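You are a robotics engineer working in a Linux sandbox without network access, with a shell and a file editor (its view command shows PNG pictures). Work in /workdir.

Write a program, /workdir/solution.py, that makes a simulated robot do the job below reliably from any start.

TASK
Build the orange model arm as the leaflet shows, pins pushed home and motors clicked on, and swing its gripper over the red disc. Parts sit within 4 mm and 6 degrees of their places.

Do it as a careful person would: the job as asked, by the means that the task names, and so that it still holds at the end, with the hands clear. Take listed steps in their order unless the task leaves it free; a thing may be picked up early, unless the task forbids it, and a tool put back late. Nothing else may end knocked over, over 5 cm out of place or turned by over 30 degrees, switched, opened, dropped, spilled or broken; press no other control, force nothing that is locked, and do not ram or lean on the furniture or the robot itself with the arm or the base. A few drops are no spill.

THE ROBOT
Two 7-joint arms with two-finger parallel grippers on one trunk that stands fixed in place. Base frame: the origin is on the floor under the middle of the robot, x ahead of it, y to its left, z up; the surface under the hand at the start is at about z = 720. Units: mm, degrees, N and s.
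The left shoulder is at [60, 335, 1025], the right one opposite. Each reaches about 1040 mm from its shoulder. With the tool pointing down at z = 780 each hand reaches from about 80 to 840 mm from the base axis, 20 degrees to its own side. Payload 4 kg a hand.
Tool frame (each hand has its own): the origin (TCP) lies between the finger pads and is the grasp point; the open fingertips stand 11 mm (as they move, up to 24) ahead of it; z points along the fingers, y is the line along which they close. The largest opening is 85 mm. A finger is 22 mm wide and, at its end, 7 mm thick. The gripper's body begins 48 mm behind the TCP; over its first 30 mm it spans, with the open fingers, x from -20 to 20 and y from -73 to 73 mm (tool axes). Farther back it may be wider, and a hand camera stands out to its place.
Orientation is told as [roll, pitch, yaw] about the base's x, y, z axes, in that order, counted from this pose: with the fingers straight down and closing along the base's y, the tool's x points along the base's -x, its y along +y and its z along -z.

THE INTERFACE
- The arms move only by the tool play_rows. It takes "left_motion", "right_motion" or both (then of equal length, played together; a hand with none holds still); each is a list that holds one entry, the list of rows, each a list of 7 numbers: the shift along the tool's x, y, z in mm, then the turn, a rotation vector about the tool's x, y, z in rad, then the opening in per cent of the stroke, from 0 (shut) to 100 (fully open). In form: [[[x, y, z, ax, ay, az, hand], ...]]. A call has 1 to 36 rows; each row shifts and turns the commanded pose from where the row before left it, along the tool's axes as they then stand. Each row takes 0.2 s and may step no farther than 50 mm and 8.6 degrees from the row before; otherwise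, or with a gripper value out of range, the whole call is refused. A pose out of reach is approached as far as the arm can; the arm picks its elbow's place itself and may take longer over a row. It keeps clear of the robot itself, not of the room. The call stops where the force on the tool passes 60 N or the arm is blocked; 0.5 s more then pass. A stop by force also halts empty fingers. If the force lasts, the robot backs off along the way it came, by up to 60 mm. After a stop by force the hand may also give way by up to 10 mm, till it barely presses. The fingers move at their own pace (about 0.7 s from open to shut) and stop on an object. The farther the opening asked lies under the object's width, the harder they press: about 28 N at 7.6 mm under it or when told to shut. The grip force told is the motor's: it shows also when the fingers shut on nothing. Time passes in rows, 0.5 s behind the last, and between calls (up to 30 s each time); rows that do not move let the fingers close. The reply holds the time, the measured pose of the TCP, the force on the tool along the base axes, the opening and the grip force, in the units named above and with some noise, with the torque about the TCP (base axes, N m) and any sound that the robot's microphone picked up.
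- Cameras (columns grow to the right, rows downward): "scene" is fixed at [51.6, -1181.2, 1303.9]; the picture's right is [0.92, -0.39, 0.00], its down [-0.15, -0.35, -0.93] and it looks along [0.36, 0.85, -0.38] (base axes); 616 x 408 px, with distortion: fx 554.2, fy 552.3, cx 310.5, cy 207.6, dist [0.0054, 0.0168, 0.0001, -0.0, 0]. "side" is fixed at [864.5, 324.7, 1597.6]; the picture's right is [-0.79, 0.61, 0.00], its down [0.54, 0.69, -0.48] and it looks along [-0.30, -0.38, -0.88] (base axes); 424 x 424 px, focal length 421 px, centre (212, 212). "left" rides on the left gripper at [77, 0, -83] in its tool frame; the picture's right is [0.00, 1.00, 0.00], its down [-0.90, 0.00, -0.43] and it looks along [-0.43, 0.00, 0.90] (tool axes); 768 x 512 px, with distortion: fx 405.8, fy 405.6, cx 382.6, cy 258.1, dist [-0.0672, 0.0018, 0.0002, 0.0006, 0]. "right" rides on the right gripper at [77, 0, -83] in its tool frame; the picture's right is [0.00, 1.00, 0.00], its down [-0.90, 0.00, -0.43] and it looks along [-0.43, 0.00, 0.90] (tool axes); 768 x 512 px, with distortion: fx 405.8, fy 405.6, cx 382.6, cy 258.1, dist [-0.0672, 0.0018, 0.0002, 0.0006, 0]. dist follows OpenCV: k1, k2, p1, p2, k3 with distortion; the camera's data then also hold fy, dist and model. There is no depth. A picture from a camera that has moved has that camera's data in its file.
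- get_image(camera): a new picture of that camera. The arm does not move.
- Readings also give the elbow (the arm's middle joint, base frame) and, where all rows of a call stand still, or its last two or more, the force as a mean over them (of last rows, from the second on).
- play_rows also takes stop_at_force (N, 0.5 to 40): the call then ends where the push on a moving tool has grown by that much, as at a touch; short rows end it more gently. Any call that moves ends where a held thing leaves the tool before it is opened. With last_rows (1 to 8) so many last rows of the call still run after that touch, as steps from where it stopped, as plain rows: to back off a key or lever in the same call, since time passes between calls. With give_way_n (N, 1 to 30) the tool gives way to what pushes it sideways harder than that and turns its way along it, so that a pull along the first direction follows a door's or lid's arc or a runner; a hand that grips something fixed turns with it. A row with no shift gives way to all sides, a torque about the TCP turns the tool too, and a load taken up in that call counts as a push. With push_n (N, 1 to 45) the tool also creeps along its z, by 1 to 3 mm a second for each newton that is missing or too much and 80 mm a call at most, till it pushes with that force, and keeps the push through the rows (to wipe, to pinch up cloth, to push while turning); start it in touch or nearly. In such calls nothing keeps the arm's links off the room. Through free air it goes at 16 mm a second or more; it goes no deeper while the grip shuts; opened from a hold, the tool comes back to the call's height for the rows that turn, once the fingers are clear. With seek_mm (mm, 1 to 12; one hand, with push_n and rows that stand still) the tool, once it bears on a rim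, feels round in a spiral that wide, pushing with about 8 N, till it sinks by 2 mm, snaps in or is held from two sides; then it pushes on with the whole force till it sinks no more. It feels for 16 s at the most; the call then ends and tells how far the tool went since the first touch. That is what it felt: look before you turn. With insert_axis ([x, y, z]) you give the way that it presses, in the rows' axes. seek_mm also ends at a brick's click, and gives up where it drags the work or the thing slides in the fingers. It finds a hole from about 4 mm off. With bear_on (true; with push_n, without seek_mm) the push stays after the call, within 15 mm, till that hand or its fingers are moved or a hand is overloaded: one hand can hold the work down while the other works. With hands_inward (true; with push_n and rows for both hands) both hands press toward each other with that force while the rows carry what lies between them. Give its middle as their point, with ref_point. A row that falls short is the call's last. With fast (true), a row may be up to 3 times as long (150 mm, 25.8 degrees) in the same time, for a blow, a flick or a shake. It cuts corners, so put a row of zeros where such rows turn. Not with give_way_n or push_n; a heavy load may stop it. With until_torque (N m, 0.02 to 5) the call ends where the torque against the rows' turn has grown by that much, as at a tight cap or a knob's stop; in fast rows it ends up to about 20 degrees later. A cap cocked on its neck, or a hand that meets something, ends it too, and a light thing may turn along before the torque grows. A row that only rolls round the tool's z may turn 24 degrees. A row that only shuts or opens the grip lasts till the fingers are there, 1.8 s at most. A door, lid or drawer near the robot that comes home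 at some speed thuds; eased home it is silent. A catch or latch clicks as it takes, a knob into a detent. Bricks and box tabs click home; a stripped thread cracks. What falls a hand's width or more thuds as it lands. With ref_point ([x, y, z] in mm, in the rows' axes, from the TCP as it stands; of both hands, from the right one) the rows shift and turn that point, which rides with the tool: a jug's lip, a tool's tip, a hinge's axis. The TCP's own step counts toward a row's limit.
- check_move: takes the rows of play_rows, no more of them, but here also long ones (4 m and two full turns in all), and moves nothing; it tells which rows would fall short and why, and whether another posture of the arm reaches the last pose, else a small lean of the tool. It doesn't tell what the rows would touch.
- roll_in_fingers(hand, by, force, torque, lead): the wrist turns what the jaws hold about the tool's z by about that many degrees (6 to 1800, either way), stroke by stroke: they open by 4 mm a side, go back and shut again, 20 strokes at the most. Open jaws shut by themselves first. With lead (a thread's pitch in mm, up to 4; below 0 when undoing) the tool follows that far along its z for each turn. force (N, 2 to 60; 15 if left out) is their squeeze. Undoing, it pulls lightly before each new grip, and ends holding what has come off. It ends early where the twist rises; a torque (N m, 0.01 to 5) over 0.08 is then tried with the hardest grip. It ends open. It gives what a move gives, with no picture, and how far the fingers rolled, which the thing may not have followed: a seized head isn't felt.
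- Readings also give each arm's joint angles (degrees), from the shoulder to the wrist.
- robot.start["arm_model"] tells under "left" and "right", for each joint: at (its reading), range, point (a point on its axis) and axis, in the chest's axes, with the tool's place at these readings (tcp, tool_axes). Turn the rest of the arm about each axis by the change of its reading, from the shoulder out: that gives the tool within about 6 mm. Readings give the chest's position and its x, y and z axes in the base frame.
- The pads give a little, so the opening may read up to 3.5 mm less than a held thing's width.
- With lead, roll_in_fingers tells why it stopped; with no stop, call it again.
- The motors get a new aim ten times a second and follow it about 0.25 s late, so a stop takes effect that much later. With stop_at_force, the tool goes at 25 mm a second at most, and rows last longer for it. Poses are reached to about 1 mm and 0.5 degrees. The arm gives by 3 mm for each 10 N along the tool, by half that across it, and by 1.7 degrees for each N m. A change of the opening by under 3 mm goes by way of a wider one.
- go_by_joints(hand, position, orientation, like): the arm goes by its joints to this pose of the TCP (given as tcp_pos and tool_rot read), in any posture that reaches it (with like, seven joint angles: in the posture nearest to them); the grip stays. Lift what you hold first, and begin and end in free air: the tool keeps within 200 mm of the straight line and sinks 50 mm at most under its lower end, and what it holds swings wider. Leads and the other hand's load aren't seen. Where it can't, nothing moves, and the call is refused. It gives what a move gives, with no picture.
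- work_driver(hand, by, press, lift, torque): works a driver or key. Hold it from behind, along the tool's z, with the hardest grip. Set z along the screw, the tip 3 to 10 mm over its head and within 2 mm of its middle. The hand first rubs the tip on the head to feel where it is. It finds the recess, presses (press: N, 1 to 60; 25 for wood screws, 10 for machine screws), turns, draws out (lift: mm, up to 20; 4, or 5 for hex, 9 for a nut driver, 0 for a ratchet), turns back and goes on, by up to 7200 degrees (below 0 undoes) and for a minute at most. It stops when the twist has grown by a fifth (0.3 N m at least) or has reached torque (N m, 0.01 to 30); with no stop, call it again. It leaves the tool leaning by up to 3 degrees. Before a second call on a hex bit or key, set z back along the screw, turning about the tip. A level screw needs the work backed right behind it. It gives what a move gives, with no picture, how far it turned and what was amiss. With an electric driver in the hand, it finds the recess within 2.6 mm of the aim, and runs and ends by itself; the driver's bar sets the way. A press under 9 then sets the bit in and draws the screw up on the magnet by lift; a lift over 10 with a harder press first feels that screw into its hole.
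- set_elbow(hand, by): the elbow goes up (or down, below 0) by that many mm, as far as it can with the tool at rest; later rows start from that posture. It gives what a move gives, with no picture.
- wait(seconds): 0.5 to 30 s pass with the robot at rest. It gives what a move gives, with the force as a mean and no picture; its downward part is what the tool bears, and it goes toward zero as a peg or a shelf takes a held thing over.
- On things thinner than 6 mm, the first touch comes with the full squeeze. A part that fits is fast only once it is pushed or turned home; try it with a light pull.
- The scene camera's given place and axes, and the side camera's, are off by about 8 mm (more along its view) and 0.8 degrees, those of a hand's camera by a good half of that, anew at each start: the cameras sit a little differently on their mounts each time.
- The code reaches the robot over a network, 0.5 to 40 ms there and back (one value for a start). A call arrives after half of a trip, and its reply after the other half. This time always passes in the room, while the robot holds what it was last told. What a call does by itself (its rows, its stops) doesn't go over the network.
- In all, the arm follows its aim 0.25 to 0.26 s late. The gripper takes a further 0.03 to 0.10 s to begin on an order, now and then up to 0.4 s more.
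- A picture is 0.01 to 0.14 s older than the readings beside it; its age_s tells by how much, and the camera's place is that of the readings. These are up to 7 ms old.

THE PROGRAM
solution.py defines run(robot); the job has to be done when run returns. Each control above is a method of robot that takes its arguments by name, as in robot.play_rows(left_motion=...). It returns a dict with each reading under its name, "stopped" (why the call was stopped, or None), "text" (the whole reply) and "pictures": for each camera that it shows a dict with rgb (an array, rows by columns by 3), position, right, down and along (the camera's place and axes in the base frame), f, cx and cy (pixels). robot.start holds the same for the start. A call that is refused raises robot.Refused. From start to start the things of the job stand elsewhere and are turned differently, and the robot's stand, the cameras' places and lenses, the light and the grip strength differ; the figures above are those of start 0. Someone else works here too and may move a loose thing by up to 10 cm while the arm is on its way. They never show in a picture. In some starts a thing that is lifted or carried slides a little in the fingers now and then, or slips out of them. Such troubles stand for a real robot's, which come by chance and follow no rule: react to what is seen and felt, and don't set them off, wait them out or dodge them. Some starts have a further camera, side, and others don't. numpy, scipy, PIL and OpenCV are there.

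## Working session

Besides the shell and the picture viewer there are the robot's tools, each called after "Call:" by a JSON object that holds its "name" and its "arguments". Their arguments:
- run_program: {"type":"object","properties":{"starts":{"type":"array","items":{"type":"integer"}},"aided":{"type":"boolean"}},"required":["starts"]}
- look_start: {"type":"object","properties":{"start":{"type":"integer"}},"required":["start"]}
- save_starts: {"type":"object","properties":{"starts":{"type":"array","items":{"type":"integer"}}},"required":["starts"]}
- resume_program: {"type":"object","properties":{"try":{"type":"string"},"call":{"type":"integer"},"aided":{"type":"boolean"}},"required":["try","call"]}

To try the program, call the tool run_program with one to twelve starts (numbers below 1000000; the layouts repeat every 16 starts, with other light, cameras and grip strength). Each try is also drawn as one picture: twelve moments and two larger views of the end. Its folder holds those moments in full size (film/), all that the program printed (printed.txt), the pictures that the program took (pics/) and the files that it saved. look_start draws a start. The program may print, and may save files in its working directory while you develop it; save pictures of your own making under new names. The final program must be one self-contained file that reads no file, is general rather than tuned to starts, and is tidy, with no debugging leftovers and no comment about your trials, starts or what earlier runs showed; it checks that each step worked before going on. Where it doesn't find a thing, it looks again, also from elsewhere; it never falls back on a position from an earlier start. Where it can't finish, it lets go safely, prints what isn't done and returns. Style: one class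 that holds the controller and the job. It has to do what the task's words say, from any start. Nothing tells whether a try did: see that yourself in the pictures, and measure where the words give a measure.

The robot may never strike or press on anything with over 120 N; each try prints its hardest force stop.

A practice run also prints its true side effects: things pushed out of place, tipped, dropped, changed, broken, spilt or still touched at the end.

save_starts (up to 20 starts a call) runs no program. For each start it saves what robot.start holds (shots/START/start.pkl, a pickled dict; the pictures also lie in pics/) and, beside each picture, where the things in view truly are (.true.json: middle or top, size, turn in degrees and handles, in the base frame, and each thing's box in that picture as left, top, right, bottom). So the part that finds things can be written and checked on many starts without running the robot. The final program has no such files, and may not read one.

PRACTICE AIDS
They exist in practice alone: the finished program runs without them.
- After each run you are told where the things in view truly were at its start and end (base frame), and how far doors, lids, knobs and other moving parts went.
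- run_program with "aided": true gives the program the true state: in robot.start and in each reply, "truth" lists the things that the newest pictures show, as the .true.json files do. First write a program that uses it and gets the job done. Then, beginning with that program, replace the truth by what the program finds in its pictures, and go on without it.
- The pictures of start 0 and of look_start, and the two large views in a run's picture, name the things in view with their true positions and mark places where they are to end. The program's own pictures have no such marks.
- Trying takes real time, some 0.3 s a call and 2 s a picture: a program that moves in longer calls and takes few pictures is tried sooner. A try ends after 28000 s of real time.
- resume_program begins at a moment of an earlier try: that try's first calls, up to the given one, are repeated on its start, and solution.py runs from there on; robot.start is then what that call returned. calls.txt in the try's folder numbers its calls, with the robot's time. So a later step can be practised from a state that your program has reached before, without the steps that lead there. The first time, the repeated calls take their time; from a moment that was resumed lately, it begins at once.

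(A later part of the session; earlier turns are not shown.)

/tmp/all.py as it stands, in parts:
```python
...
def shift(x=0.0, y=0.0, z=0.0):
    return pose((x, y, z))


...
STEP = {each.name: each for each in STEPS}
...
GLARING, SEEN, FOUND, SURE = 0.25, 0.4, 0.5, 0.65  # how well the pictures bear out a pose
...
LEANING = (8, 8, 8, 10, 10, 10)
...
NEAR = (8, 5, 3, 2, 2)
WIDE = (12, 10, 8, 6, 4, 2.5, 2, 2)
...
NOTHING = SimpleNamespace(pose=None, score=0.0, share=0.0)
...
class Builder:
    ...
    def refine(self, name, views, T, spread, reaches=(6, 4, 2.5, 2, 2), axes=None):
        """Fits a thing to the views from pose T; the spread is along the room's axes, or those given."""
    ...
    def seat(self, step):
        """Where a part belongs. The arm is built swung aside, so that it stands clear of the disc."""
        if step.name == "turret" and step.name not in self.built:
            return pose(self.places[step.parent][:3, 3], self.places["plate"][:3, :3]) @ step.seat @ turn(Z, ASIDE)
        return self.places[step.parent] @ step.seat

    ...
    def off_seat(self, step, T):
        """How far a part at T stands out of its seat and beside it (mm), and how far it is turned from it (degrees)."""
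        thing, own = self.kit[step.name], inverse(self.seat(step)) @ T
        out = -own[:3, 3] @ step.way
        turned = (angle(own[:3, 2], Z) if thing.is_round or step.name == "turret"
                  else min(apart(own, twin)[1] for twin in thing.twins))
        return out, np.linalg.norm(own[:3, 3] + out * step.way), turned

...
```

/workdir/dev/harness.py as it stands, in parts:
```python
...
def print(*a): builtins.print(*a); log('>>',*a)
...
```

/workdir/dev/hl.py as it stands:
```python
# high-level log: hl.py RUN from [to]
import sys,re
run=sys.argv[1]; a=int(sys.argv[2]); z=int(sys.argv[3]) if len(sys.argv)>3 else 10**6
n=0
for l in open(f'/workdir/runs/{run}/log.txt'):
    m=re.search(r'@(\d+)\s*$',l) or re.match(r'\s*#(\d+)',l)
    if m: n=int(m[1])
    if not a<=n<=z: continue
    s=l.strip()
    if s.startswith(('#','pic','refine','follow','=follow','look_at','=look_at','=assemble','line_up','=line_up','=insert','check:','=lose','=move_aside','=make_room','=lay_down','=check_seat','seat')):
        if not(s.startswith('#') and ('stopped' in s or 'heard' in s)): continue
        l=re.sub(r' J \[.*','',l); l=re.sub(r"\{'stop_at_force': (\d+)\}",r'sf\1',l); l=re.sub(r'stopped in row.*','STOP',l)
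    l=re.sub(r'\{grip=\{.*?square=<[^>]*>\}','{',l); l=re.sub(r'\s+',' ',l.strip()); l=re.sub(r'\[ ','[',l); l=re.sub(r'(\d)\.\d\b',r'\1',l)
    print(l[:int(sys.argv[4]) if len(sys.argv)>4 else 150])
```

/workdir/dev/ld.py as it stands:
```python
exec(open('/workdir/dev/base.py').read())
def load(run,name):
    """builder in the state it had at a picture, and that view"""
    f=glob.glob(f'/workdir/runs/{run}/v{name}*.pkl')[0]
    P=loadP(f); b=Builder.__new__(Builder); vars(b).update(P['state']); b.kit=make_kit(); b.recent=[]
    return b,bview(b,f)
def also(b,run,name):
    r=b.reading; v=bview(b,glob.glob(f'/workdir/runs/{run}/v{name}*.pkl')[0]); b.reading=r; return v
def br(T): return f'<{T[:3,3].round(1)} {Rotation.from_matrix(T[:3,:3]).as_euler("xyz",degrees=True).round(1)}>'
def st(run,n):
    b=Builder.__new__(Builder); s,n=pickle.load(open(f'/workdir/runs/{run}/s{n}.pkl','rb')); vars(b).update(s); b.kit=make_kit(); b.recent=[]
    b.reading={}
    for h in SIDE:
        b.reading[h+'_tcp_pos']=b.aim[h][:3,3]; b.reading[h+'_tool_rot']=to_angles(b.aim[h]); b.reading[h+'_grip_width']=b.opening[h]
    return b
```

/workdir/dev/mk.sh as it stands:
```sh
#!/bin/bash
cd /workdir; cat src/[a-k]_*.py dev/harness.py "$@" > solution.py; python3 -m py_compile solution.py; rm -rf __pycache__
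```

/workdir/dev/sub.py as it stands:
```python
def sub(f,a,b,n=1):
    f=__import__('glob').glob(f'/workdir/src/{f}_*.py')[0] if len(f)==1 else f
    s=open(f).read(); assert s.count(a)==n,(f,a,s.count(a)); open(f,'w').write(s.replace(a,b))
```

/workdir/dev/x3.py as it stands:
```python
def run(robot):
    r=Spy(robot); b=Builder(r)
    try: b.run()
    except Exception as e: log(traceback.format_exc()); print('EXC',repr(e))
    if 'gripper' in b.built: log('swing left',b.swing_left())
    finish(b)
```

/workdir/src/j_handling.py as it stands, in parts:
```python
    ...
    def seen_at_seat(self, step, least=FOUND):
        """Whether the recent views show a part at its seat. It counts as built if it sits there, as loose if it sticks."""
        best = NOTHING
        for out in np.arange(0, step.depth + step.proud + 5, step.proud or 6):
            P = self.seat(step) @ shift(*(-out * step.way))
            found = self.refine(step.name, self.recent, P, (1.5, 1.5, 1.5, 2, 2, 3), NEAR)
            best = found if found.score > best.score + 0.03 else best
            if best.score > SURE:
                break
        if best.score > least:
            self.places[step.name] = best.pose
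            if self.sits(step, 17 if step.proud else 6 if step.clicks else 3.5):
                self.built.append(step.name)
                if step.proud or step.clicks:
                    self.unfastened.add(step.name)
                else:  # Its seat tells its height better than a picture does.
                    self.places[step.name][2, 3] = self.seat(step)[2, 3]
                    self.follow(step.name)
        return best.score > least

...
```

Call:
{"name": "resume_program", "arguments": {"try": "025_start54", "call": 455}}

```text
start 54: the program ran to its end; ended at 896 s after 57 calls; force stops 0; side effects: am lower is still touched; picture: runs/026_start54/film.png
truly, at the start (base frame, mm): disc post middle [428.0, -20.0, 754.0], turned -83.0 degrees; disc cradle middle [452.0, -190.0, 730.0], turned -41.0 degrees; model disc middle [531.0, -346.0, 729.0], turned -24.0 degrees; arm pedestal middle [756.0, 61.0, 743.0], turned -60.0 degrees; arm turret middle [497.0, 230.0, 748.0], turned 98.0 degrees; lower arm middle [497.0, 47.0, 734.0], turned -109.0 degrees; joint pin middle [716.0, 265.0, 740.0], turned -90.0 degrees; forearm middle [749.0, -187.0, 742.0], turned -79.0 degrees; joint pin middle [715.0, 195.0, 739.0], turned -90.0 degrees; model gripper middle [558.0, 333.0, 760.0], turned 33.0 degrees; cable conduit middle [650.0, -356.0, 743.0], turned 62.0 degrees; model motor middle [454.0, 17.0, 735.0], turned -2.0 degrees; model motor middle [453.0, -87.0, 735.0], turned -78.0 degrees
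truly, at the end (base frame, mm): disc post middle [626.0, -85.0, 764.0], turned -41.0 degrees; disc cradle middle [584.0, -160.0, 730.0], turned -160.0 degrees; model disc middle [654.0, -211.0, 729.0], turned -137.0 degrees; arm pedestal middle [626.0, 60.0, 753.0], turned -88.0 degrees; arm turret middle [562.0, 127.0, 753.0], turned -91.0 degrees; lower arm middle [627.0, 62.0, 904.0], turned 64.0 degrees; joint pin middle [716.0, 265.0, 740.0], turned -90.0 degrees; forearm middle [749.0, -187.0, 742.0], turned -79.0 degrees; joint pin middle [715.0, 195.0, 739.0], turned -78.0 degrees; model gripper middle [558.0, 333.0, 760.0], turned 33.0 degrees; cable conduit middle [650.0, -356.0, 743.0], turned 62.0 degrees; model motor middle [690.0, 214.0, 733.0], turned -72.0 degrees; model motor middle [453.0, -87.0, 735.0], turned -78.0 degrees; model arm leaflet middle [957.0, 58.0, 853.0], turned -87.0 degrees
True
built 6 real 102 robot 87
```

```bash
cd /workdir && head -30 runs/026_start54/log.txt | cut -c1-260
```

```text
park( left ) @455
   check: left hand would fall short: row 12, 13, 14, 15, 16, 17, 18, 19, 20, 21, 22 (row 12: joint 5, 7 at its end (1 is at the shoulder); short by 17.0 mm and 10.0 degrees; another posture of the arm reaches the last pose)
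   check: left hand would fall short: row 15, 16, 17, 18, 19, 20, 21, 22, 23, 24, 25 (row 15: joint 5, 7 at its end (1 is at the shoulder); short by 10.0 mm and 7.0 degrees; another posture of the arm reaches the last pose)
   check: left hand would fall short: row 16, 17, 18, 19, 20, 21, 22, 23, 24, 25, 26, 27 (row 16: joint 5, 7 at its end (1 is at the shoulder); short by 9.0 mm and 6.0 degrees; another posture of the arm reaches the last pose)
   check: left hand would fall short: row 12, 13, 14, 15, 16, 17, 18, 19, 20, 21, 22 (row 12: joint 5, 7 at its end (1 is at the shoulder); short by 17.0 mm and 10.0 degrees; another posture of the arm reaches the last pose)
   check: left hand would fall short: row 15, 16, 17, 18, 19, 20, 21, 22, 23, 24, 25 (row 15: joint 5, 7 at its end (1 is at the shoulder); short by 10.0 mm and 7.0 degrees; another posture of the arm reaches the last pose)
   check: left hand would fall short: row 16, 17, 18, 19, 20, 21, 22, 23, 24, 25, 26, 27 (row 16: joint 5, 7 at its end (1 is at the shoulder); short by 9.0 mm and 6.0 degrees; another posture of the arm reaches the last pose)
   check: left hand would fall short: row 17, 18, 19, 20, 21, 22, 23, 24, 25, 26, 27, 28 (row 17: joint 5, 7 at its end (1 is at the shoulder); short by 17.0 mm and 12.0 degrees; another posture of the arm reaches the last pose)
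   check: left hand would fall short: row 17, 18, 19, 20, 21, 22, 23, 24, 25, 26, 27, 28, 29 (row 17: joint 5, 7 at its end (1 is at the shoulder); short by 5.0 mm and 4.0 degrees; another posture of the arm reaches the last pose)
   check: left hand would fall short: row 12, 13, 14, 15, 16, 17, 18, 19, 20, 21, 22 (row 12: joint 5, 7 at its end (1 is at the shoulder); short by 17.0 mm and 10.0 degrees; another posture of the arm reaches the last pose)
   check: left hand would fall short: row 12, 13, 14, 15, 16, 17, 18, 19, 20, 21, 22 (row 12: joint 5, 7 at its end (1 is at the shoulder); short by 17.0 mm and 10.0 degrees; another posture of the arm reaches the last pose)
   check: left hand would fall short: row 12, 13, 14, 15, 16, 17, 18, 19, 20, 21, 22 (row 12: joint 5, 7 at its end (1 is at the shoulder); short by 17.0 mm and 10.0 degrees; another posture of the arm reaches the last pose)
   check: left hand would fall short: row 12, 13, 14, 15, 16, 17, 18, 19, 20, 21, 22 (row 12: joint 5, 7 at its end (1 is at the shoulder); short by 17.0 mm and 10.0 degrees; another posture of the arm reaches the last pose)
   check: left hand would fall short: row 12, 13, 14, 15, 16, 17, 18, 19, 20, 21, 22 (row 12: joint 5, 7 at its end (1 is at the shoulder); short by 17.0 mm and 10.0 degrees; another posture of the arm reaches the last pose)
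   check: left hand would fall short: row 12, 13, 14, 15, 16, 17, 18, 19, 20, 21, 22 (row 12: joint 5, 7 at its end (1 is at the shoulder); short by 17.0 mm and 10.0 degrees; another posture of the arm reaches the last pose)
   check: left hand would fall short: row 12, 13, 14, 15, 16, 17, 18, 19, 20, 21, 22 (row 12: joint 5, 7 at its end (1 is at the shoulder); short by 17.0 mm and 10.0 degrees; another posture of the arm reaches the last pose)
  unwind( left ) @470
     check: left hand would fall short: row 12, 13, 14, 15, 16, 17, 18, 19, 20, 21, 22 (row 12: joint 5, 7 at its end (1 is at the shoulder); short by 17.0 mm and 10.0 degrees; another posture of the arm reaches the last pose)
     check: left hand would fall short: row 15, 16, 17, 18, 19, 20, 21, 22, 23, 24, 25 (row 15: joint 5, 7 at its end (1 is at the shoulder); short by 10.0 mm and 7.0 degrees; another posture of the arm reaches the last pose)
     check: left hand would fall short: row 16, 17, 18, 19, 20, 21, 22, 23, 24, 25, 26, 27 (row 16: joint 5, 7 at its end (1 is at the shoulder); short by 9.0 mm and 6.0 degrees; another posture of the arm reaches the last pose)
     #475 845s/3.3 l 14  [530.3, 563.5, 1129.4] [-60.5, -61.6, 71.3] F [-0.3, 0.4, 0.8] w 85.2 0.1 J [-108   49  -98  131  153   27   46]
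     check: left hand would fall short: row 12, 13, 14, 15, 16, 17, 18, 19, 20, 21, 22 (row 12: joint 5, 7 at its end (1 is at the shoulder); short by 7.0 mm and 19.0 degrees; another posture of the arm reaches the last pose)
     check: left hand would fall short: row 12, 13, 14, 15, 16, 17, 18, 19, 20, 21, 22, 23 (row 12: joint 5, 7 at its end (1 is at the shoulder); short by 7.0 mm and 18.0 degrees; another posture of the arm reaches the last pose)
     check: left hand would fall short: row 13, 14, 15, 16, 17, 18, 19, 20, 21, 22, 23, 24, 25 (row 13: joint 5, 7 at its end (1 is at the shoulder); short by 4.0 mm and 10.0 degrees; another posture of the arm reaches the last pose)
     #479 853s/7.5 l 0 {'position': [440.0, 520.0, 1109.99], 'orientation': [0.0, 0.0, 70.0], 'like': [-59.5, 19.28, -49.07, 77.54, 14.45, 89.57, 121.96]} [439.8, 520.1, 1110.3] [-0.1, -0.2, 70.0] F [0.4, -0.4, -0.5] w 85.2 0.1 J [-58  21 -48  76  15  90 122]
  =unwind None cpu 0.4
   #482 854s/1.0 l 2  [439.8, 520.3, 1109.9] [-0.2, 0.3, 70.0] F [0.8, 0.1, -0.1] w 85.2 0.1 J [-58  21 -48  76  15  90 123]
  unwind( left ) @482
  =unwind None cpu 0.0
=park True cpu 2.6
```

```bash
cd /workdir && python3 dev/hl.py 025_start51 410 470 170 | head -50; echo ------; python3 dev/hl.py 025_start58 675 720 170 | head -40
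```

```text
recognise( forearm [v411l] ) = {pose=<[671 55 719] [0. 0. -92]> score=0.77 share=1.00} cpu 0
recognise( forearm [v411l v417r] ) = {pose=<[671 55 719] [-0. -0. -92]> score=0.83 share=1.41} cpu 1
=find None cpu 10
assemble( forearm ) @417
inspect( [1 1 0.03 1 1 3] ) @417
check_seat( shoulder pin ) @429
lose( shoulder pin ) @435
=inspect None cpu 39
assemble( shoulder pin ) @435
find( shoulder pin ) @435
recognise( shoulder pin [v438l] ) = {pose=<[754 221 730] [-158 88 -85]> score=0.35 share=0.86} cpu 16
recognise( shoulder pin [v438l v442l] ) = {pose=<[540 2 746] [0. -0. 0]> score=0.29 share=1.00} cpu 14
recognise( shoulder pin [v442l v445l] ) = {pose=<[586 170 728] [41 88 38]> score=0.36 share=1.01} cpu 20
recognise( shoulder pin [v442l v445l v448l] ) = {pose=<[845 448 730] [178 90. 22]> score=0.26 share=0.54} cpu 34
recognise( shoulder pin [v448l v453r] ) = {pose=<[339 426 730] [-180. 77 -156]> score=0.54 share=1.00} cpu 14
recognise( shoulder pin [v448l v453r v458l] ) = {pose=<[524 153 745. ] [-4 0 0]> score=0.30 share=1.41} cpu 16
recognise( shoulder pin [v458l v461l] ) = {pose=<[420 457 730] [180. 77 -0]> score=0.36 share=1.00} cpu 12
recognise( shoulder pin [v458l v461l v465l] ) = {pose=<[650 -389 730] [-13 90. 0. ]> score=0.36 share=0.90} cpu 15
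recognise( shoulder pin [v465l v470r] ) = {pose=<[650 -389 730] [-13 90. 0. ]> score=0.36 share=0.90} cpu 5
------
#676 1076s/4 r 25 [513, -218, 1039] [0, 14, -115] F [-0.16, 0.24, -0.43] w 0 19 heard: thud
>> The gripper slipped out of the fingers.
assemble( gripper ) @676
find( gripper ) @676
recognise( gripper [v680r] ) = {pose=<[699. -104 727. ] [84 -0. 74]> score=0.78 share=0.99} cpu 21
recognise( gripper [v680r v683r] ) = {pose=<[697 -104 727. ] [84 -0. 74. ]> score=0.77 share=1.41} cpu 31
=find None cpu 65
assemble( gripper ) @683
inspect( [1 1 0.03 1 1 3] ) @683
check_seat( elbow pin ) @695
lose( elbow pin ) @702
check_seat( blue motor ) @702
=inspect None cpu 56
assemble( elbow pin ) @702
find( elbow pin ) @702
recognise( elbow pin [v705l] ) = {pose=<[537 -49. 741] [-9 90. -93]> score=0.41 share=1.00} cpu 12
recognise( elbow pin [v705l v708l] ) = {pose=<[367 -555 731] [-2 90. -55]> score=0.47 share=1.00} cpu 20
recognise( elbow pin [v708l v713r] ) = {pose=<[367 -555 731] [-2 90. -55]> score=0.47 share=1.00} cpu 17
recognise( elbow pin [v708l v713r v717r] ) = {pose=<[979 241 730] [-180. 77 -17]> score=0.44 share=1.00} cpu 16
recognise( elbow pin [v717r v720r] ) = {pose=<[791 254 730] [180. 77 -17]> score=0.42 share=0.67} cpu 6
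```

```bash
cd /workdir && for r in 025_start51 025_start58 025_start63; do echo $r; grep -n 'inspect(\|lose(' runs/$r/log.txt | head; done; awk '/inspect\( .* @417/,/=inspect/' runs/025_start51/log.txt | grep -v '#' | cut -c1-200 | head -70
```

```text
025_start51
278:  inspect( [1 1 0.03 1 1 3] ) @149
515:  inspect( [1 1 0.03 1 1 3] ) @266
653:  inspect( [1 1 0.03 1 1 3] ) @334
836:  inspect( [1 1 0.03 1 1 3] ) @417
908:      lose( shoulder pin ) @435
1060:    lose( shoulder pin ) @485
1783:        lose( gripper ) @776
1936:inspect( [3 3 1 1.50 1.50 3] ) @848
025_start58
231:  inspect( [1 1 0.03 1 1 3] ) @150
408:    lose( disc ) @238
436:  inspect( [1 1 0.03 1 1 3] ) @248
600:    lose( disc ) @329
680:  inspect( [1 1 0.03 1 1 3] ) @363
718:    lose( disc ) @377
1061:  inspect( [1 1 0.03 1 1 3] ) @528
1427:  inspect( [1 1 0.03 1 1 3] ) @683
1512:      lose( elbow pin ) @702
025_start63
163:  inspect( [1 1 0.03 1 1 3] ) @87
280:  inspect( [1 1 0.03 1 1 3] ) @149
439:  inspect( [1 1 0.03 1 1 3] ) @231
839:    lose( gripper ) @419
864:  inspect( [1 1 0.03 1 1 3] ) @428
936:      lose( shoulder pin ) @446
  inspect( [1 1 0.03 1 1 3] ) @417
    look_at( [576.1  39.8 812.7] 300 [] ) @417
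       pic v420r
    =look_at [v420r] cpu 1.0
    look_at( [576.1  39.8 812.7] 300 [v420r] ) @420
       pic v424r
    =look_at [v424r] cpu 1.7
    look_at( [576.1  39.8 812.7] 300 [v420r v424r] ) @424
       pic v429l
    =look_at [v429l] cpu 5.3
    follow( pedestal [1 1 0.03 1 1 3] ) @429
       refine pedestal 0.76 0.85 <[576.2 109.9 729.7] [  0.1  -0.4 -90.6]> d [-0.4 -0.4 -0. ] [ 0.3 -0.3 -0.2]
    =follow 0.76 cpu 1.0
    follow( post [1 1 0.03 1 1 3] ) @429
       refine post 0.74 1.09 <[576.3 -34.8 729.7] [  0.1  -0.1 -90.5]> d [-0.2  0.  -0. ] [-0. -0.  0.]
    =follow 0.74 cpu 0.9
    follow( turret [1 1 0.03 1 1 3] ) @429
       refine turret 0.78 1.53 <[576.1 109.7 753.5] [  -0.    -0.2 -117.9]> d [ 0.8 -0.2  0. ] [ 0.  -0.2 -0.4]
    =follow 0.78 cpu 1.6
    follow( cradle [1 1 0.03 1 1 3] ) @429
       refine cradle 0.66 0.40 <[576.4 -34.6 789.7] [  0.3   0.8 -89.5]> d [-0.4 -0.3 -0. ] [ 0.  -0.1  0. ]
    =follow 0.66 cpu 1.2
    follow( black motor [1 1 0.03 1 1 3] ) @429
       refine black motor 0.61 1.31 <[591.1 138.1 776.5] [   0.1    0.1 -119. ]> d [ 0. -0.  0.] [ 0.  -0.1 -0.5]
    =follow 0.61 cpu 1.1
    follow( disc [1 1 0.03 1 1 3] ) @429
       refine disc 0.78 1.98 <[576.7 -35.2 802.8] [  1.2   0.5 -89.3]> d [-0.  -0.6  0. ] [ 0.1 -0.7  0.1]
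    =follow 0.78 cpu 0.9
    follow( lower arm [1 1 0.03 1 1 3] ) @429
       refine lower arm 0.72 1.87 <[577.3 112.3 847. ] [  -0.1   -0.2 -117.7]> d [ 0.1  1.  -0. ] [-0.6 -0.3  0.4]
    =follow 0.72 cpu 1.0
    follow( shoulder pin [1 1 0.03 1 1 3] ) @429
       refine shoulder pin 0.08 1.09 <[559.1 113.9 796.5] [ -90.2   -0.2 -116.9]> d [ 0.5  0.  -0.8] [-0.1 -0.6  0. ]
    =follow 0.08 cpu 0.7
    check_seat( shoulder pin ) @429
      follow( turret ) @429
         refine turret 0.78 1.51 <[576.1 109.6 753.5] [  -0.    -0.4 -118. ]> d [ 0.1 -0.   0. ] [-0.  -0.2 -0.1]
      =follow 0.78 cpu 1.1
       refine shoulder pin 0.12 1.17 <[556.5 116.3 795.6] [ -89.8   -0.3 -118.6]> d [-0.5  0.9  2.5] [0.2 0.7 0.1]
       refine shoulder pin 0.27 1.43 <[548.5 120.6 795.1] [ -89.6   -0.4 -117.8]> d [-0.5  1.4 -0.5] [ 0.5 -0.1 -0. ]
       refine shoulder pin 0.29 1.60 <[543.9 123.6 794.7] [ -89.4   -0.4 -118.6]> d [-1.   1.8 -0. ] [ 0.6  0.6 -0. ]
       refine shoulder pin 0.17 1.70 <[539.1 126.8 795.6] [ -90.5   -0.4 -120.3]> d [-1.5  0.9  0.2] [-0.5  2.3 -0. ]
       refine shoulder pin 0.11 1.84 <[533.3 129.7 798.2] [ -89.8   -0.4 -118. ]> d [-1.3 -1.7 -0.2] [0.2 0.  0. ]
      look_at( [566.7 110.4 796.5] 240 [v405l v411l v417r v420r v424r v429l] ) @429
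         pic v432l
      =look_at [v432l] cpu 5.4
      follow( turret ) @432
         refine turret 0.77 1.42 <[576.  109.7 753.5] [   0.3    0.3 -117.3]> d [-0.  -0.1  0. ] [0.4 0.7 0.6]
      =follow 0.77 cpu 0.4
       refine shoulder pin 0.05 1.37 <[555.1 115.8 795.1] [ -89.1    0.3 -117.7]> d [-0.   1.2  1.9] [0.6 0.3 0. ]
       refine shoulder pin 0.20 1.54 <[548.4 120.4 794.3] [ -87.9    0.3 -116.6]> d [-1.1  1.9 -0.3] [ 1.7 -0.7 -0. ]
       refine shoulder pin 0.34 1.68 <[543.3 123.9 793.5] [ -87.6    0.4 -119.3]> d [-1.8  2.8 -0.4] [2.1 2.  0. ]
       refine shoulder pin 0.13 1.76 <[539.  123.6 795.8] [ -89.1    0.4 -116.3]> d [0.4 0.4 2. ] [ 0.5 -1.1  0.1]
       refine shoulder pin 0.12 1.90 <[532.4 127.  796.9] [ -89.7    0.3 -118.1]> d [ 0.4 -0.8  0.6] [ 0.   0.8 -0. ]
      look_at( [566.1 110.  796.4] 240 [v411l v417r v420r v424r v429l v432l] ) @432
         pic v435l
      =look_at [v435l] cpu 5.7
      follow( turret ) @435
         refine turret 0.77 1.36 <[576.4 109.8 753.5] [   0.6    0.6 -117.2]> d [-0.2  0.3  0. ] [0.3 0.3 0.1]
      =follow 0.77 cpu 0.7
       refine shoulder pin 0.05 1.35 <[554.9 115.8 795.1] [ -89.     0.6 -117.3]> d [0.  1.1 1.6] [0.4 0.1 0. ]
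       refine shoulder pin 0.20 1.56 <[547.9 120.4 794.8] [ -88.3    0.5 -115.8]> d [-0.8  1.3 -0.8] [ 1.1 -1.4 -0. ]
       refine shoulder pin 0.31 1.71 <[542.7 122.8 794.1] [ -88.3    0.6 -117.2]> d [-0.6  2.  -0.5] [ 1.  0. -0.]
       refine shoulder pin 0.14 1.77 <[538.5 123.  796.1] [ -89.3    0.5 -114.8]> d [ 1.1 -0.2  1.7] [ 0.1 -2.4 -0. ]
       refine shoulder pin 0.12 1.92 <[531.4 127.4 796.6] [ -89.4    0.6 -117.4]> d [ 0.4 -0.7 -0.7] [-0.1  0.2 -0. ]
      lose( shoulder pin ) @435
      =lose None cpu 0.0
    =check_seat None cpu 23.2
  =inspect None cpu 39.6
```

```bash
cd /workdir && cat dev/multi.py; cat dev/base.py | head -40
```

```text
# multi.py run:target:radius:view ...  (tiles from several runs)
exec(open('dev/base.py').read())
K=make_kit(); ims=[]
for arg in sys.argv[1:]:
    run,target,r,n=arg.split(':'); over=n.endswith('+'); n=n.rstrip('+')
    P=loadP(glob.glob(f'runs/{run}/v{n}*.pkl')[0]); st=P['state']; h=P['cam']
    v=make_view(P); v.rgb=v.image.clip(0,255).astype(np.uint8); tool=from_angles(P['last'][h+'_tcp_pos'],P['last'][h+'_tool_rot']); v.camera=tool@st['mounts'][h]
    poses={**st['places'],**{l.name:from_angles(P['last'][g+'_tcp_pos'],P['last'][g+'_tool_rot'])@inverse(l.pose) for g,l in st['held'].items()}}
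    c=apply(tool,(0,0,20)) if target=='tool' else apply(poses[target],K[target].form.middle) if target in poses else np.array(eval(target),float)
    im=dots(v,[(K[m].form,T) for m,T in poses.items() if m not in FIXTURES] if over else [],c,float(r),380)
    cv2.putText(im,run[4:]+' '+n,(4,16),0,0.55,(255,255,0),1); ims.append(im)
cols=min(len(ims),4)
while len(ims)%cols: ims.append(0*ims[0])
cv2.imwrite('v/a.png',np.vstack([np.hstack(ims[i:i+cols]) for i in range(0,len(ims),cols)])[...,::-1])
import os; os.environ['OMP_NUM_THREADS']=os.environ['OPENBLAS_NUM_THREADS']='1'
import glob,pickle,time,json,sys
_src=''.join(open(f).read() for f in sorted(glob.glob('/workdir/src/[a-k]_*.py'))); open('/tmp/all.py','w').write(_src); exec(compile(_src,'/tmp/all.py','exec'))
sys.path.insert(0,'/workdir/dev'); import cam
np.set_printoptions(suppress=True,linewidth=170,precision=2)
def dots(v,forms,c=None,r=None,size=500):
    if c is None: M=np.array([[-1,0,767.],[0,-1,511]]); sz=(768,512)
    else:
        uv=pixels(v,apply(inverse(v.camera),c)); s=r*v.focal[0]/apply(inverse(v.camera),c)[2]; k=size/(2*s)
        M=np.array([[-k,0,size/2+k*uv[0]],[0,-k,size/2+k*uv[1]]]); sz=(size,size)
    im=cv2.warpAffine(v.rgb,M,sz,flags=cv2.INTER_CUBIC)
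    for f,T in forms:
        l=trace(v,f,T,spacing=2.5 if c is not None else 4)
        for p,rim in zip(l.uv@M[:,:2].T+M[:,2],l.rim): cv2.circle(im,tuple(int(round(x*8)) for x in p),7,(0,255,0) if rim else (0,255,255),-1,cv2.LINE_AA,3)
    return im
def pview(P,mount=None):
    v=make_view(P); v.hand=P['cam']; v.rgb=P['rgb']; v.last=P['last']
    v.tool=from_angles(P['last'][v.hand+'_tcp_pos'],P['last'][v.hand+'_tool_rot']); v.opening=P['last'][v.hand+'_grip_width']
    if mount: v.camera=v.told@mount[v.hand]
    return v
_mk=make_kit; _K=[]
def make_kit():
    if not _K: _K.append(_mk())
    return _K[0]
class Fake:
    """kinematic stand-in"""
    class Refused(Exception): pass
    def __init__(s,start):
        s.start=start; s.L={k:v for k,v in start.items() if k!='pictures'}; s.n=0; s.rows=0
    def play_rows(s,**kw):
        s.L=dict(s.L); s.n+=1
        for h in SIDE:
            if h+'_motion' in kw:
                T=from_angles(s.L[h+'_tcp_pos'],s.L[h+'_tool_rot'])
                assert len(kw[h+'_motion'][0])<=36
                for r in kw[h+'_motion'][0]:
                    assert np.linalg.norm(r[:3])<=50 and np.degrees(np.linalg.norm(r[3:6]))<=8.6,r
                    T=T@from_step(np.array(r)); s.rows+=1
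                s.L[h+'_tcp_pos']=T[:3,3].tolist(); s.L[h+'_tool_rot']=to_angles(T).tolist(); s.L[h+'_grip_width']=r[6]*.85
        return s.L
```

```bash
cd /workdir && python3 dev/multi.py "025_start51:(556,115,797):50:420" "025_start51:(556,115,797):50:429" "025_start51:(556,115,797):50:432" "025_start51:(556,115,797):50:435" "025_start51:(556,115,797):50:420+" "025_start51:(556,115,797):50:429+" "025_start51:(556,115,797):50:432+" "025_start51:(556,115,797):50:435+"; python3 dev/hl.py 025_start51 334 417 170 | head -40;  python3 dev/hl.py 025_start51 470 640 170 | grep -v recognise | head -60
```

```text
assemble( shoulder pin ) @334
inspect( [1 1 0.03 1 1 3] ) @334
=inspect None cpu 20
assemble( shoulder pin ) @344
plan_passing( shoulder pin left ) = None cpu 2
plan_passing( shoulder pin right ) = None cpu 0
plan( shoulder pin <[554 116 796] [-90 -0 -116. ]> ) = {hand=left pick={ pose=<[639 315 748] [179 -38 0]> opening=35 hover=70.00 cost=4.27 twin=<[0. 0. 0.] [0. 0. -90.]>}
take( left shoulder pin { pose=<[639 315 748] [179 -38 0]> opening=35 hover=70.00 cost=4.27 twin=<[0. 0. 0.] [0. 0. -90.]>} ) @344
=take True cpu 1
insert( shoulder pin left { pose=<[541 117 815] [-165. -13. -30]> opening=42 hover=70.00 cost=3.44 twin=<[0. 0. 0.] [0. 0. -75.]>} ) @356
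push_in( shoulder pin left <[541 117 815. ] [-164 -11 -29]> [0 -0 -0. ] ) @362
#363 657s/2 l 7 sf3 [526, 125, 815] [-14, 11, 150] F [0, 0, 0] w 21 22 STOP
#366 660s/2 l 8 sf3 [534, 121, 815] [-15, 11, 150] F [-0, -0, -0] w 21 22 STOP
#369 664s/2 l 5 sf3 [540, 118, 814] [-15, 11, 149] F [-0, -0, -0] w 21 22 STOP
=push_in 1.44 cpu 0
lean( turret left [0 -0 -0. ] ) @369
=lean 0.73 cpu 2
check_seat( shoulder pin ) @374
assemble( shoulder pin ) @374
squeeze( shoulder pin ) @374
approach( shoulder pin [{pose=<[0. 8 -1. ] [90. 0. 0.]> width=74 cost=0 spares=[0] square=<[0. 8 -1. ] [90. 0. 0.]>} {pose=<[0. 12 -1. ] [90. 0. 0.]> width=74 cost=1 spar
=approach right cpu 8
=squeeze None cpu 15
assemble( forearm ) @392
plan( forearm <[580 118 884] [0 0 -117]> ) = {hand=left pick={ pose=<[689 7. 755] [180. 15. 97]> opening=52 hover=70.00 cost=0.42 twin=<[0. 0. 0.] [0. 0. 0.]>} cost=2.03}
take( left forearm { pose=<[689 7. 755] [180. 15. 97]> opening=52 hover=70.00 cost=0.42 twin=<[0. 0. 0.] [0. 0. 0.]>} ) @392
=take True cpu 7
insert( forearm left { pose=<[578 113 921. ] [-179 15 -117]> opening=52 hover=70.00 cost=0.58 twin=<[0. 0. 0.] [0. 0. 0.]>} ) @405
>> DROP forearm 26 46 [614. 79. 1007.]
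>> The forearm slipped out of the fingers.
assemble( forearm ) @407
find( forearm ) @407
recognise( forearm [v411l] ) = {pose=<[671 55 719] [0. 0. -92]> score=0.77 share=1.00} cpu 0
recognise( forearm [v411l v417r] ) = {pose=<[671 55 719] [-0. -0. -92]> score=0.83 share=1.41} cpu 1
=find None cpu 10
assemble( forearm ) @417
inspect( [1 1 0.03 1 1 3] ) @417
=find None cpu 501
assemble( shoulder pin ) @481
plan( shoulder pin <[553 116 796] [-89 0 -117]> ) = {hand=left pick={ pose=<[517 66 759] [-179 6 -124]> opening=42 hover=70.00 cost=2.18 twin=<[0. 0. 0.] [0. 0. 180.]>} c
take( left shoulder pin { pose=<[517 66 759] [-179 6 -124]> opening=42 hover=70.00 cost=2.18 twin=<[0. 0. 0.] [0. 0. 180.]>} ) @481
lose( shoulder pin ) @485
=take False cpu 0
assemble( shoulder pin ) @485
find( shoulder pin ) @485
=find None cpu 608
assemble( shoulder pin ) @551
plan( shoulder pin <[553 116 796] [-89 0 -117]> ) = {hand=left pick={ pose=<[524 132 812] [179 15 152]> opening=42 hover=70.00 cost=0.20 twin=<[0. 0. 0.] [0. 0. 90.]>} co
take( left shoulder pin { pose=<[524 132 812] [179 15 152]> opening=42 hover=70.00 cost=0.20 twin=<[0. 0. 0.] [0. 0. 90.]>} ) @551
=take True cpu 0
insert( shoulder pin left { pose=<[539 119 811] [163 11 150]> opening=42 hover=70.00 cost=2.17 twin=<[0. 0. 0.] [0. 0. 105.]>} ) @561
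assemble( shoulder pin ) @569
insert( shoulder pin left { pose=<[535 119 821] [164 3 151]> opening=42 hover=70.00 cost=0.55 twin=<[0. 0. 0.] [0. 0. 105.]>} ) @569
push_in( shoulder pin left <[533 119 823] [164 2 151]> [0 -0 -0. ] ) @575
=push_in 0.19 cpu 0
lean( turret left [0 -0 -0. ] ) @576
=lean -0.54 cpu 0
check_seat( shoulder pin ) @581
assemble( shoulder pin ) @581
squeeze( shoulder pin ) @581
approach( shoulder pin [{pose=<[0. 8 -1. ] [90. 0. 0.]> width=74 cost=0 spares=[0] square=<[0. 8 -1. ] [90. 0. 0.]>} {pose=<[0. 12 -1. ] [90. 0. 0.]> width=74 cost=1 spar
=approach right cpu 2
=squeeze None cpu 3
assemble( forearm ) @598
plan( forearm <[579 120 884] [-0. -0 -115]> ) = {hand=left pick={ pose=<[671 55 755] [-180. 0. 87]> opening=45 hover=70.00 cost=1.19 twin=<[0. 0. 0.] [0. 0. 0.]>} cost=2.
take( left forearm { pose=<[671 55 755] [-180. 0. 87]> opening=45 hover=70.00 cost=1.19 twin=<[0. 0. 0.] [0. 0. 0.]>} ) @598
=take True cpu 2
insert( forearm left { pose=<[579 120 919] [-179 -0 64]> opening=52 hover=70.00 cost=0.13 twin=<[0. 0. 0.] [0. 0. 0.]>} ) @612
push_in( forearm left <[581 120 919] [-179 0 66]> [-0. 0. -1.] ) @633
=push_in 0.35 cpu 0
check_seat( forearm ) @638
assemble( blue motor ) @638
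plan( blue motor <[580 120 920] [-0. -0 -113]> ) = {hand=left pick={ pose=<[478 -180 752] [-180. 0. 1]> opening=44 hover=70.00 cost=1.21 twin=<[0. 0. 0.] [0. 0. 180.]>} c
take( left blue motor { pose=<[478 -180 752] [-180. 0. 1]> opening=44 hover=70.00 cost=1.21 twin=<[0. 0. 0.] [0. 0. 180.]>} ) @638
```

View /workdir/v/a.png

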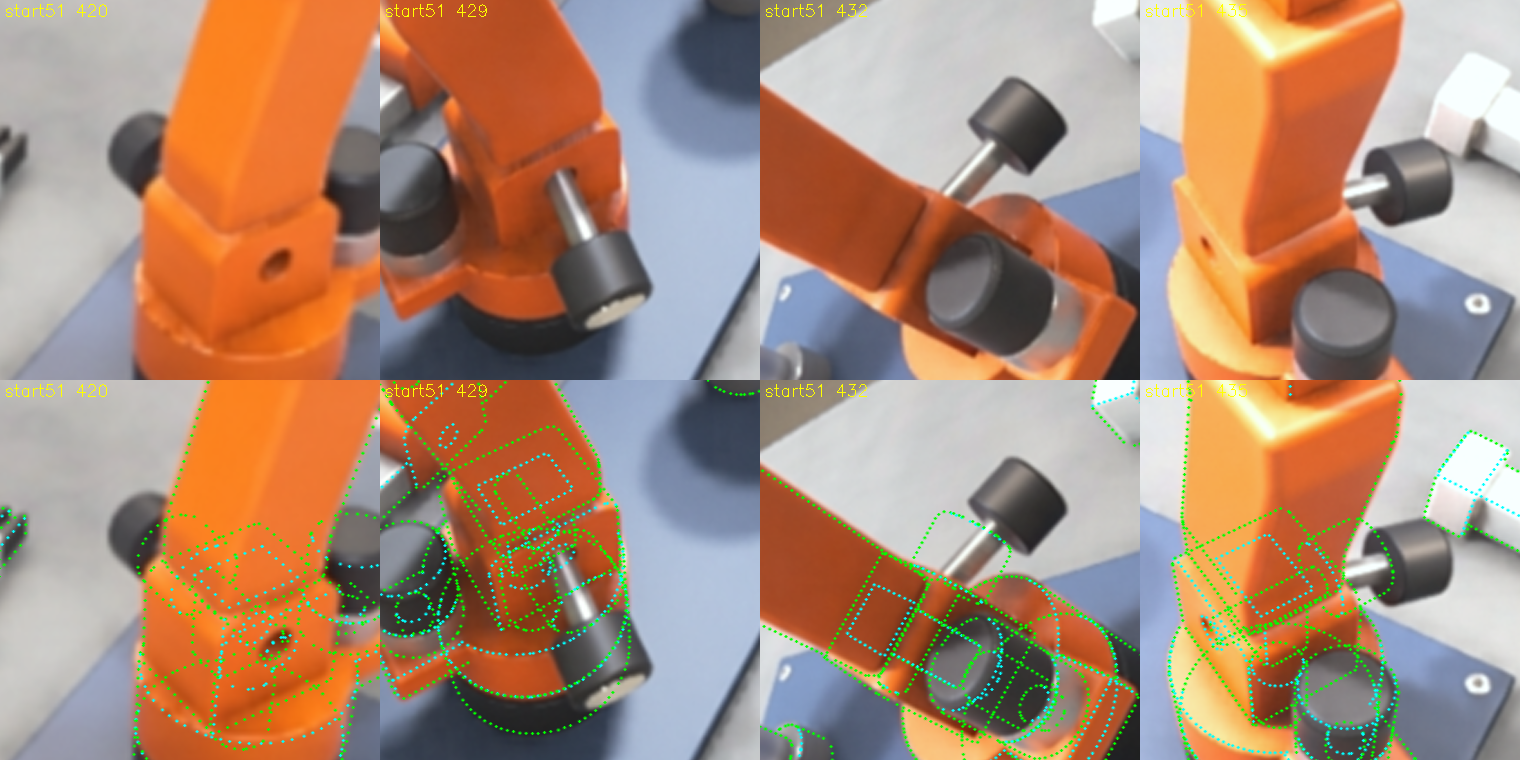

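```bash
cd /workdir && awk '/check_seat\( shoulder pin \) @374/,/=squeeze/' runs/025_start51/log.txt | sed 's/ J \[.*//' | cut -c1-200 | head -70; ls runs/025_start51 | grep 'v3[6-9]\|v4[01]' | tr '\n' ' '; awk '/insert\( forearm left .* @405/,/slipped/' runs/025_start51/log.txt | cut -c1-300
```

```text
    check_seat( shoulder pin ) @374
      follow( turret ) @374
         refine turret 0.80 0.71 <[577.5 110.4 753.5] [   0.1    0.  -116.1]> d [-0.1  1.   0. ] [ 0.1  0.2 -0.2]
      =follow 0.80 cpu 0.5
       refine shoulder pin 0.79 0.71 <[553.3 117.7 796.5] [ -89.     0.2 -116.4]> d [ 0.1 -0.1 -1.9] [0.9 0.2 0.2]
    =check_seat None cpu 0.9
  =insert None cpu 5.7
=assemble None cpu 83.4
assemble( shoulder pin ) @374
  squeeze( shoulder pin ) @374
    approach( shoulder pin [{pose=<[ 0.   8.3 -1. ] [90.  0.  0.]> width=74 cost=0 spares=[0] square=<[ 0.   8.3 -1. ] [90.  0.  0.]>} {pose=<[ 0.  12.3 -1. ] [90.  0.  0.]> width=74 cost=1 spares=[0]
       #376 674s/2.9 l 14  [438.5, 520.1, 1110.8] [-0.1, -0.2, 70.1] F [0.0, 0.0, 0.0] w 41.5 0.0
       #377 675s/1.2 r 2  [442.8, -519.6, 1109.0] [0.0, 0.2, -69.7] F [-0.14, 0.01, -0.09] w 74.1 0.0
       #379 683s/4.8 r 33  [534.4, 67.1, 852.4] [-0.2, -45.1, 64.3] F [-0.7, -0.2, 0.4] w 74.1 0.2
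       pic v380r
      follow( turret ) @380
         refine turret 0.87 1.12 <[577.2 110.6 753.5] [  -0.1   -0.  -116.8]> d [-0.  -0.3  0. ] [-0.2 -0.1 -0.6]
      =follow 0.87 cpu 1.2
       #381 686s/1.9 r 5 {'stop_at_force': 6} [551.5, 96.1, 818.1] [0.4, -44.7, 62.9] F [0.0, -0.4, -0.2] w 74.1 0.0
       #382 687s/1.3 r 2 {'stop_at_force': 6} [555.4, 104.5, 806.8] [-0.2, -45.1, 63.4] F [0.8, -0.1, -0.6] w 74.1 0.0
       #383 687s/0.7 r 1 {'stop_at_force': 6} [557.8, 110.2, 803.0] [-0.2, -45.1, 63.3] F [-0.7, 0.3, 0.2] w 74.1 0.1
       #384 688s/0.8 r 1 {'stop_at_force': 6} [557.9, 109.2, 801.5] [0.3, -44.7, 63.5] F [0.3, -0.2, -0.1] w 74.1 0.0
       #385 689s/0.7 r 1 {'stop_at_force': 6} [557.7, 110.7, 803.6] [0.2, -45.4, 62.7] F [-0.2, 0.4, 0.0] w 74.1 0.0
    =approach right cpu 8.0
     #386 691s/2.2 r 6 {'stop_at_force': 3} [576.0, 100.2, 802.3] [0.2, -45.3, 62.7] F [0.4, 0.3, -0.1] w 74.1 0.6
     #387 692s/1.1 r 3  [564.2, 101.0, 806.9] [0.2, -45.3, 62.7] F [0.1, -0.6, 0.2] w 74.1 0.0
     #388 693s/2.6 r 2  [563.7, 101.4, 807.2] [0.1, -45.4, 62.9] F [-0.45, -0.16, 1.0] w 47.8 23.4
     #389 694s/1.6 r 2  [563.5, 100.9, 806.6] [0.1, -45.4, 62.9] F [0.18, 0.13, 0.59] w 68.6 0.1
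     #390 695s/1.2 r 3  [555.6, 85.0, 825.0] [0.1, -45.4, 62.9] F [-0.1, 0.1, 0.1] w 68.6 0.1
     #391 697s/1.2 r 3  [541.1, 57.4, 856.9] [0.1, -45.4, 62.9] F [-0.3, -0.1, -0.5] w 68.6 0.0
     pic v392r
    follow( pedestal [1 1 0.03 1 1 3] ) @392
       refine pedestal 0.79 0.51 <[576.6 109.5 729.7] [ -0.1  -0.1 -90.4]> d [ 0.6  0.6 -0. ] [-0.4  0.3 -0.4]
    =follow 0.79 cpu 0.2
    follow( turret [1 1 0.03 1 1 3] ) @392
       refine turret 0.88 0.88 <[577.2 109.7 753.5] [  -0.4    0.1 -117.3]> d [ 0.5 -0.7 -0. ] [ 0.2  0.1 -0.2]
    =follow 0.88 cpu 0.2
    follow( shoulder pin [1 1 0.03 1 1 3] ) @392
       refine shoulder pin 0.43 0.74 <[561.1 113.4 796.6] [ -90.5    0.1 -116.9]> d [-0.   0.  -0.3] [-0.1 -0.4 -0. ]
    =follow 0.43 cpu 0.2
  =squeeze None cpu 15.5
v370l.pkl v374l.pkl v380r.pkl v392r.pkl v399l.pkl v405l.pkl v411l.pkl v417r.pkl   insert( forearm left {grip={name=forearm pose=<[ 4.8 -0.1 36.3] [180.   14.6  -0.1]> width=32 cost=0.00 spares=[20 13 7] square=<[ 4.1  0.  35.5] [180.  15.   0.]>} pose=<[578.1 113.7 921. ] [-179.8   15.1 -117.6]> opening=52 hover=70.00 cost=0.58 twin=<[0. 0. 0.] [0. 0. 0.]>} ) @405
>> DROP forearm 26 46 [ 614.   79. 1007.]
     #407 732s/11.4 l 36  [584.3, 106.7, 1006.8] [-4.0, -12.5, 76.7] F [0.2, -0.4, 0.1] w 0.0 18.4 J [ 22  38 -16  62  23  82  65]
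>> The forearm slipped out of the fingers.
```

```bash
cd /workdir && python3 dev/multi.py "025_start51:(556,115,797):55:374" "025_start51:(556,115,797):55:380" "025_start51:(556,115,797):55:392" "025_start51:(556,115,797):70:411" "025_start51:(556,115,797):55:374+" "025_start51:(556,115,797):55:380+" "025_start51:(556,115,797):55:392+" "025_start51:(556,115,797):70:417"
```

```text
(no output)
```

View /workdir/v/a.png

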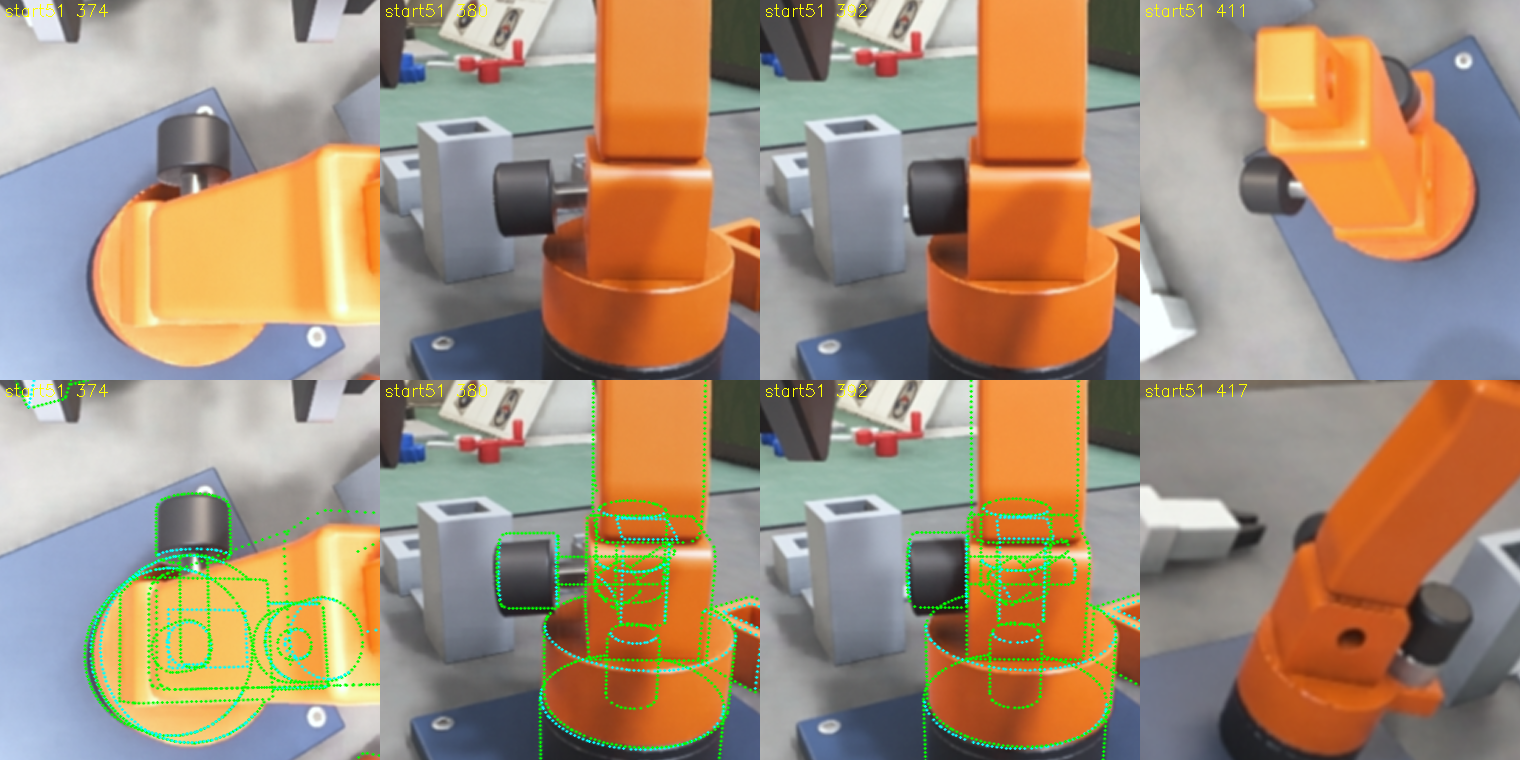

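```bash
cd /workdir && cat dev/sub.py; cat > dev/t45.py <<'E'
__name__='x'
exec(open('dev/ld.py').read())
import re
for run,name,last in (('025_start51','shoulder pin',(429,432,435)),('025_start58','elbow pin',(695,699,702)),('025_start63','shoulder pin',(440,443,446))):
    names=sorted(re.findall(r'v(\d+)[lr]',' '.join(os.listdir('runs/'+run))),key=int)
    for n in [k for k in names if last[0]-2<=int(k)<=last[-1]]:
        b,v=load(run,n); b.recent=[also(b,run,k) for k in names if int(k)<=int(n)][-6:]
        step=STEP[name]
        if name in b.built: b.built.remove(name)
        best=NOTHING
        for out in np.arange(0, step.depth + step.proud + 5, step.proud or 6):
            P = b.seat(step) @ shift(*(-out * step.way))
            f = b.refine(step.name, b.recent, P, (1.5, 1.5, 1.5, 2, 2, 3), NEAR)
            best = f if f.score > best.score + 0.03 else best
        g=b.refine(name,b.recent,best.pose,LEANING,WIDE)
        print(run,n,f'{best.score:.2f}',np.round(b.off_seat(step,best.pose),1),f'lean {g.score:.2f}',np.round(b.off_seat(step,g.pose),1))
E
python3 dev/t45.py
```

```text
def sub(f,a,b,n=1):
    f=__import__('glob').glob(f'/workdir/src/{f}_*.py')[0] if len(f)==1 else f
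    s=open(f).read(); assert s.count(a)==n,(f,a,s.count(a)); open(f,'w').write(s.replace(a,b))
025_start51 429 0.25 [14.9  1.2  0.7] lean 0.67 [20.4  5.4 13.6]
025_start51 432 0.28 [19.9  2.3  2.3] lean 0.67 [19.3  5.1 10.6]
025_start51 435 0.25 [20.4  2.1  1. ] lean 0.67 [18.9  5.7 13.1]
025_start58 695 0.63 [0.6 1.4 1. ] lean 0.68 [0.6 1.3 2. ]
025_start58 698 0.65 [0.7 1.8 0.9] lean 0.66 [0.7 1.8 1.4]
025_start58 702 0.63 [0.6 1.8 0.9] lean 0.66 [0.4 1.5 3.4]
025_start63 443 0.73 [0.8 1.7 1.5] lean 0.73 [0.6 1.4 5.7]
025_start63 446 0.72 [0.6 1.  1.5] lean 0.77 [0.5 0.9 3.4]
```

```bash
cd /workdir && python3 - <<'E'
exec(open('dev/sub.py').read())
sub('j','''                break
        if best.score > least:
''','''                break
        if 0.15 < best.score < FOUND:
            askew = self.refine(step.name, self.recent, best.pose, LEANING, WIDE)
            best = askew if askew.score > FOUND + 0.1 else best
        if best.score > least:
''')
E
bash dev/mk.sh dev/x3.py; cp -r src /tmp/src_027
```

```text
(no output)
```

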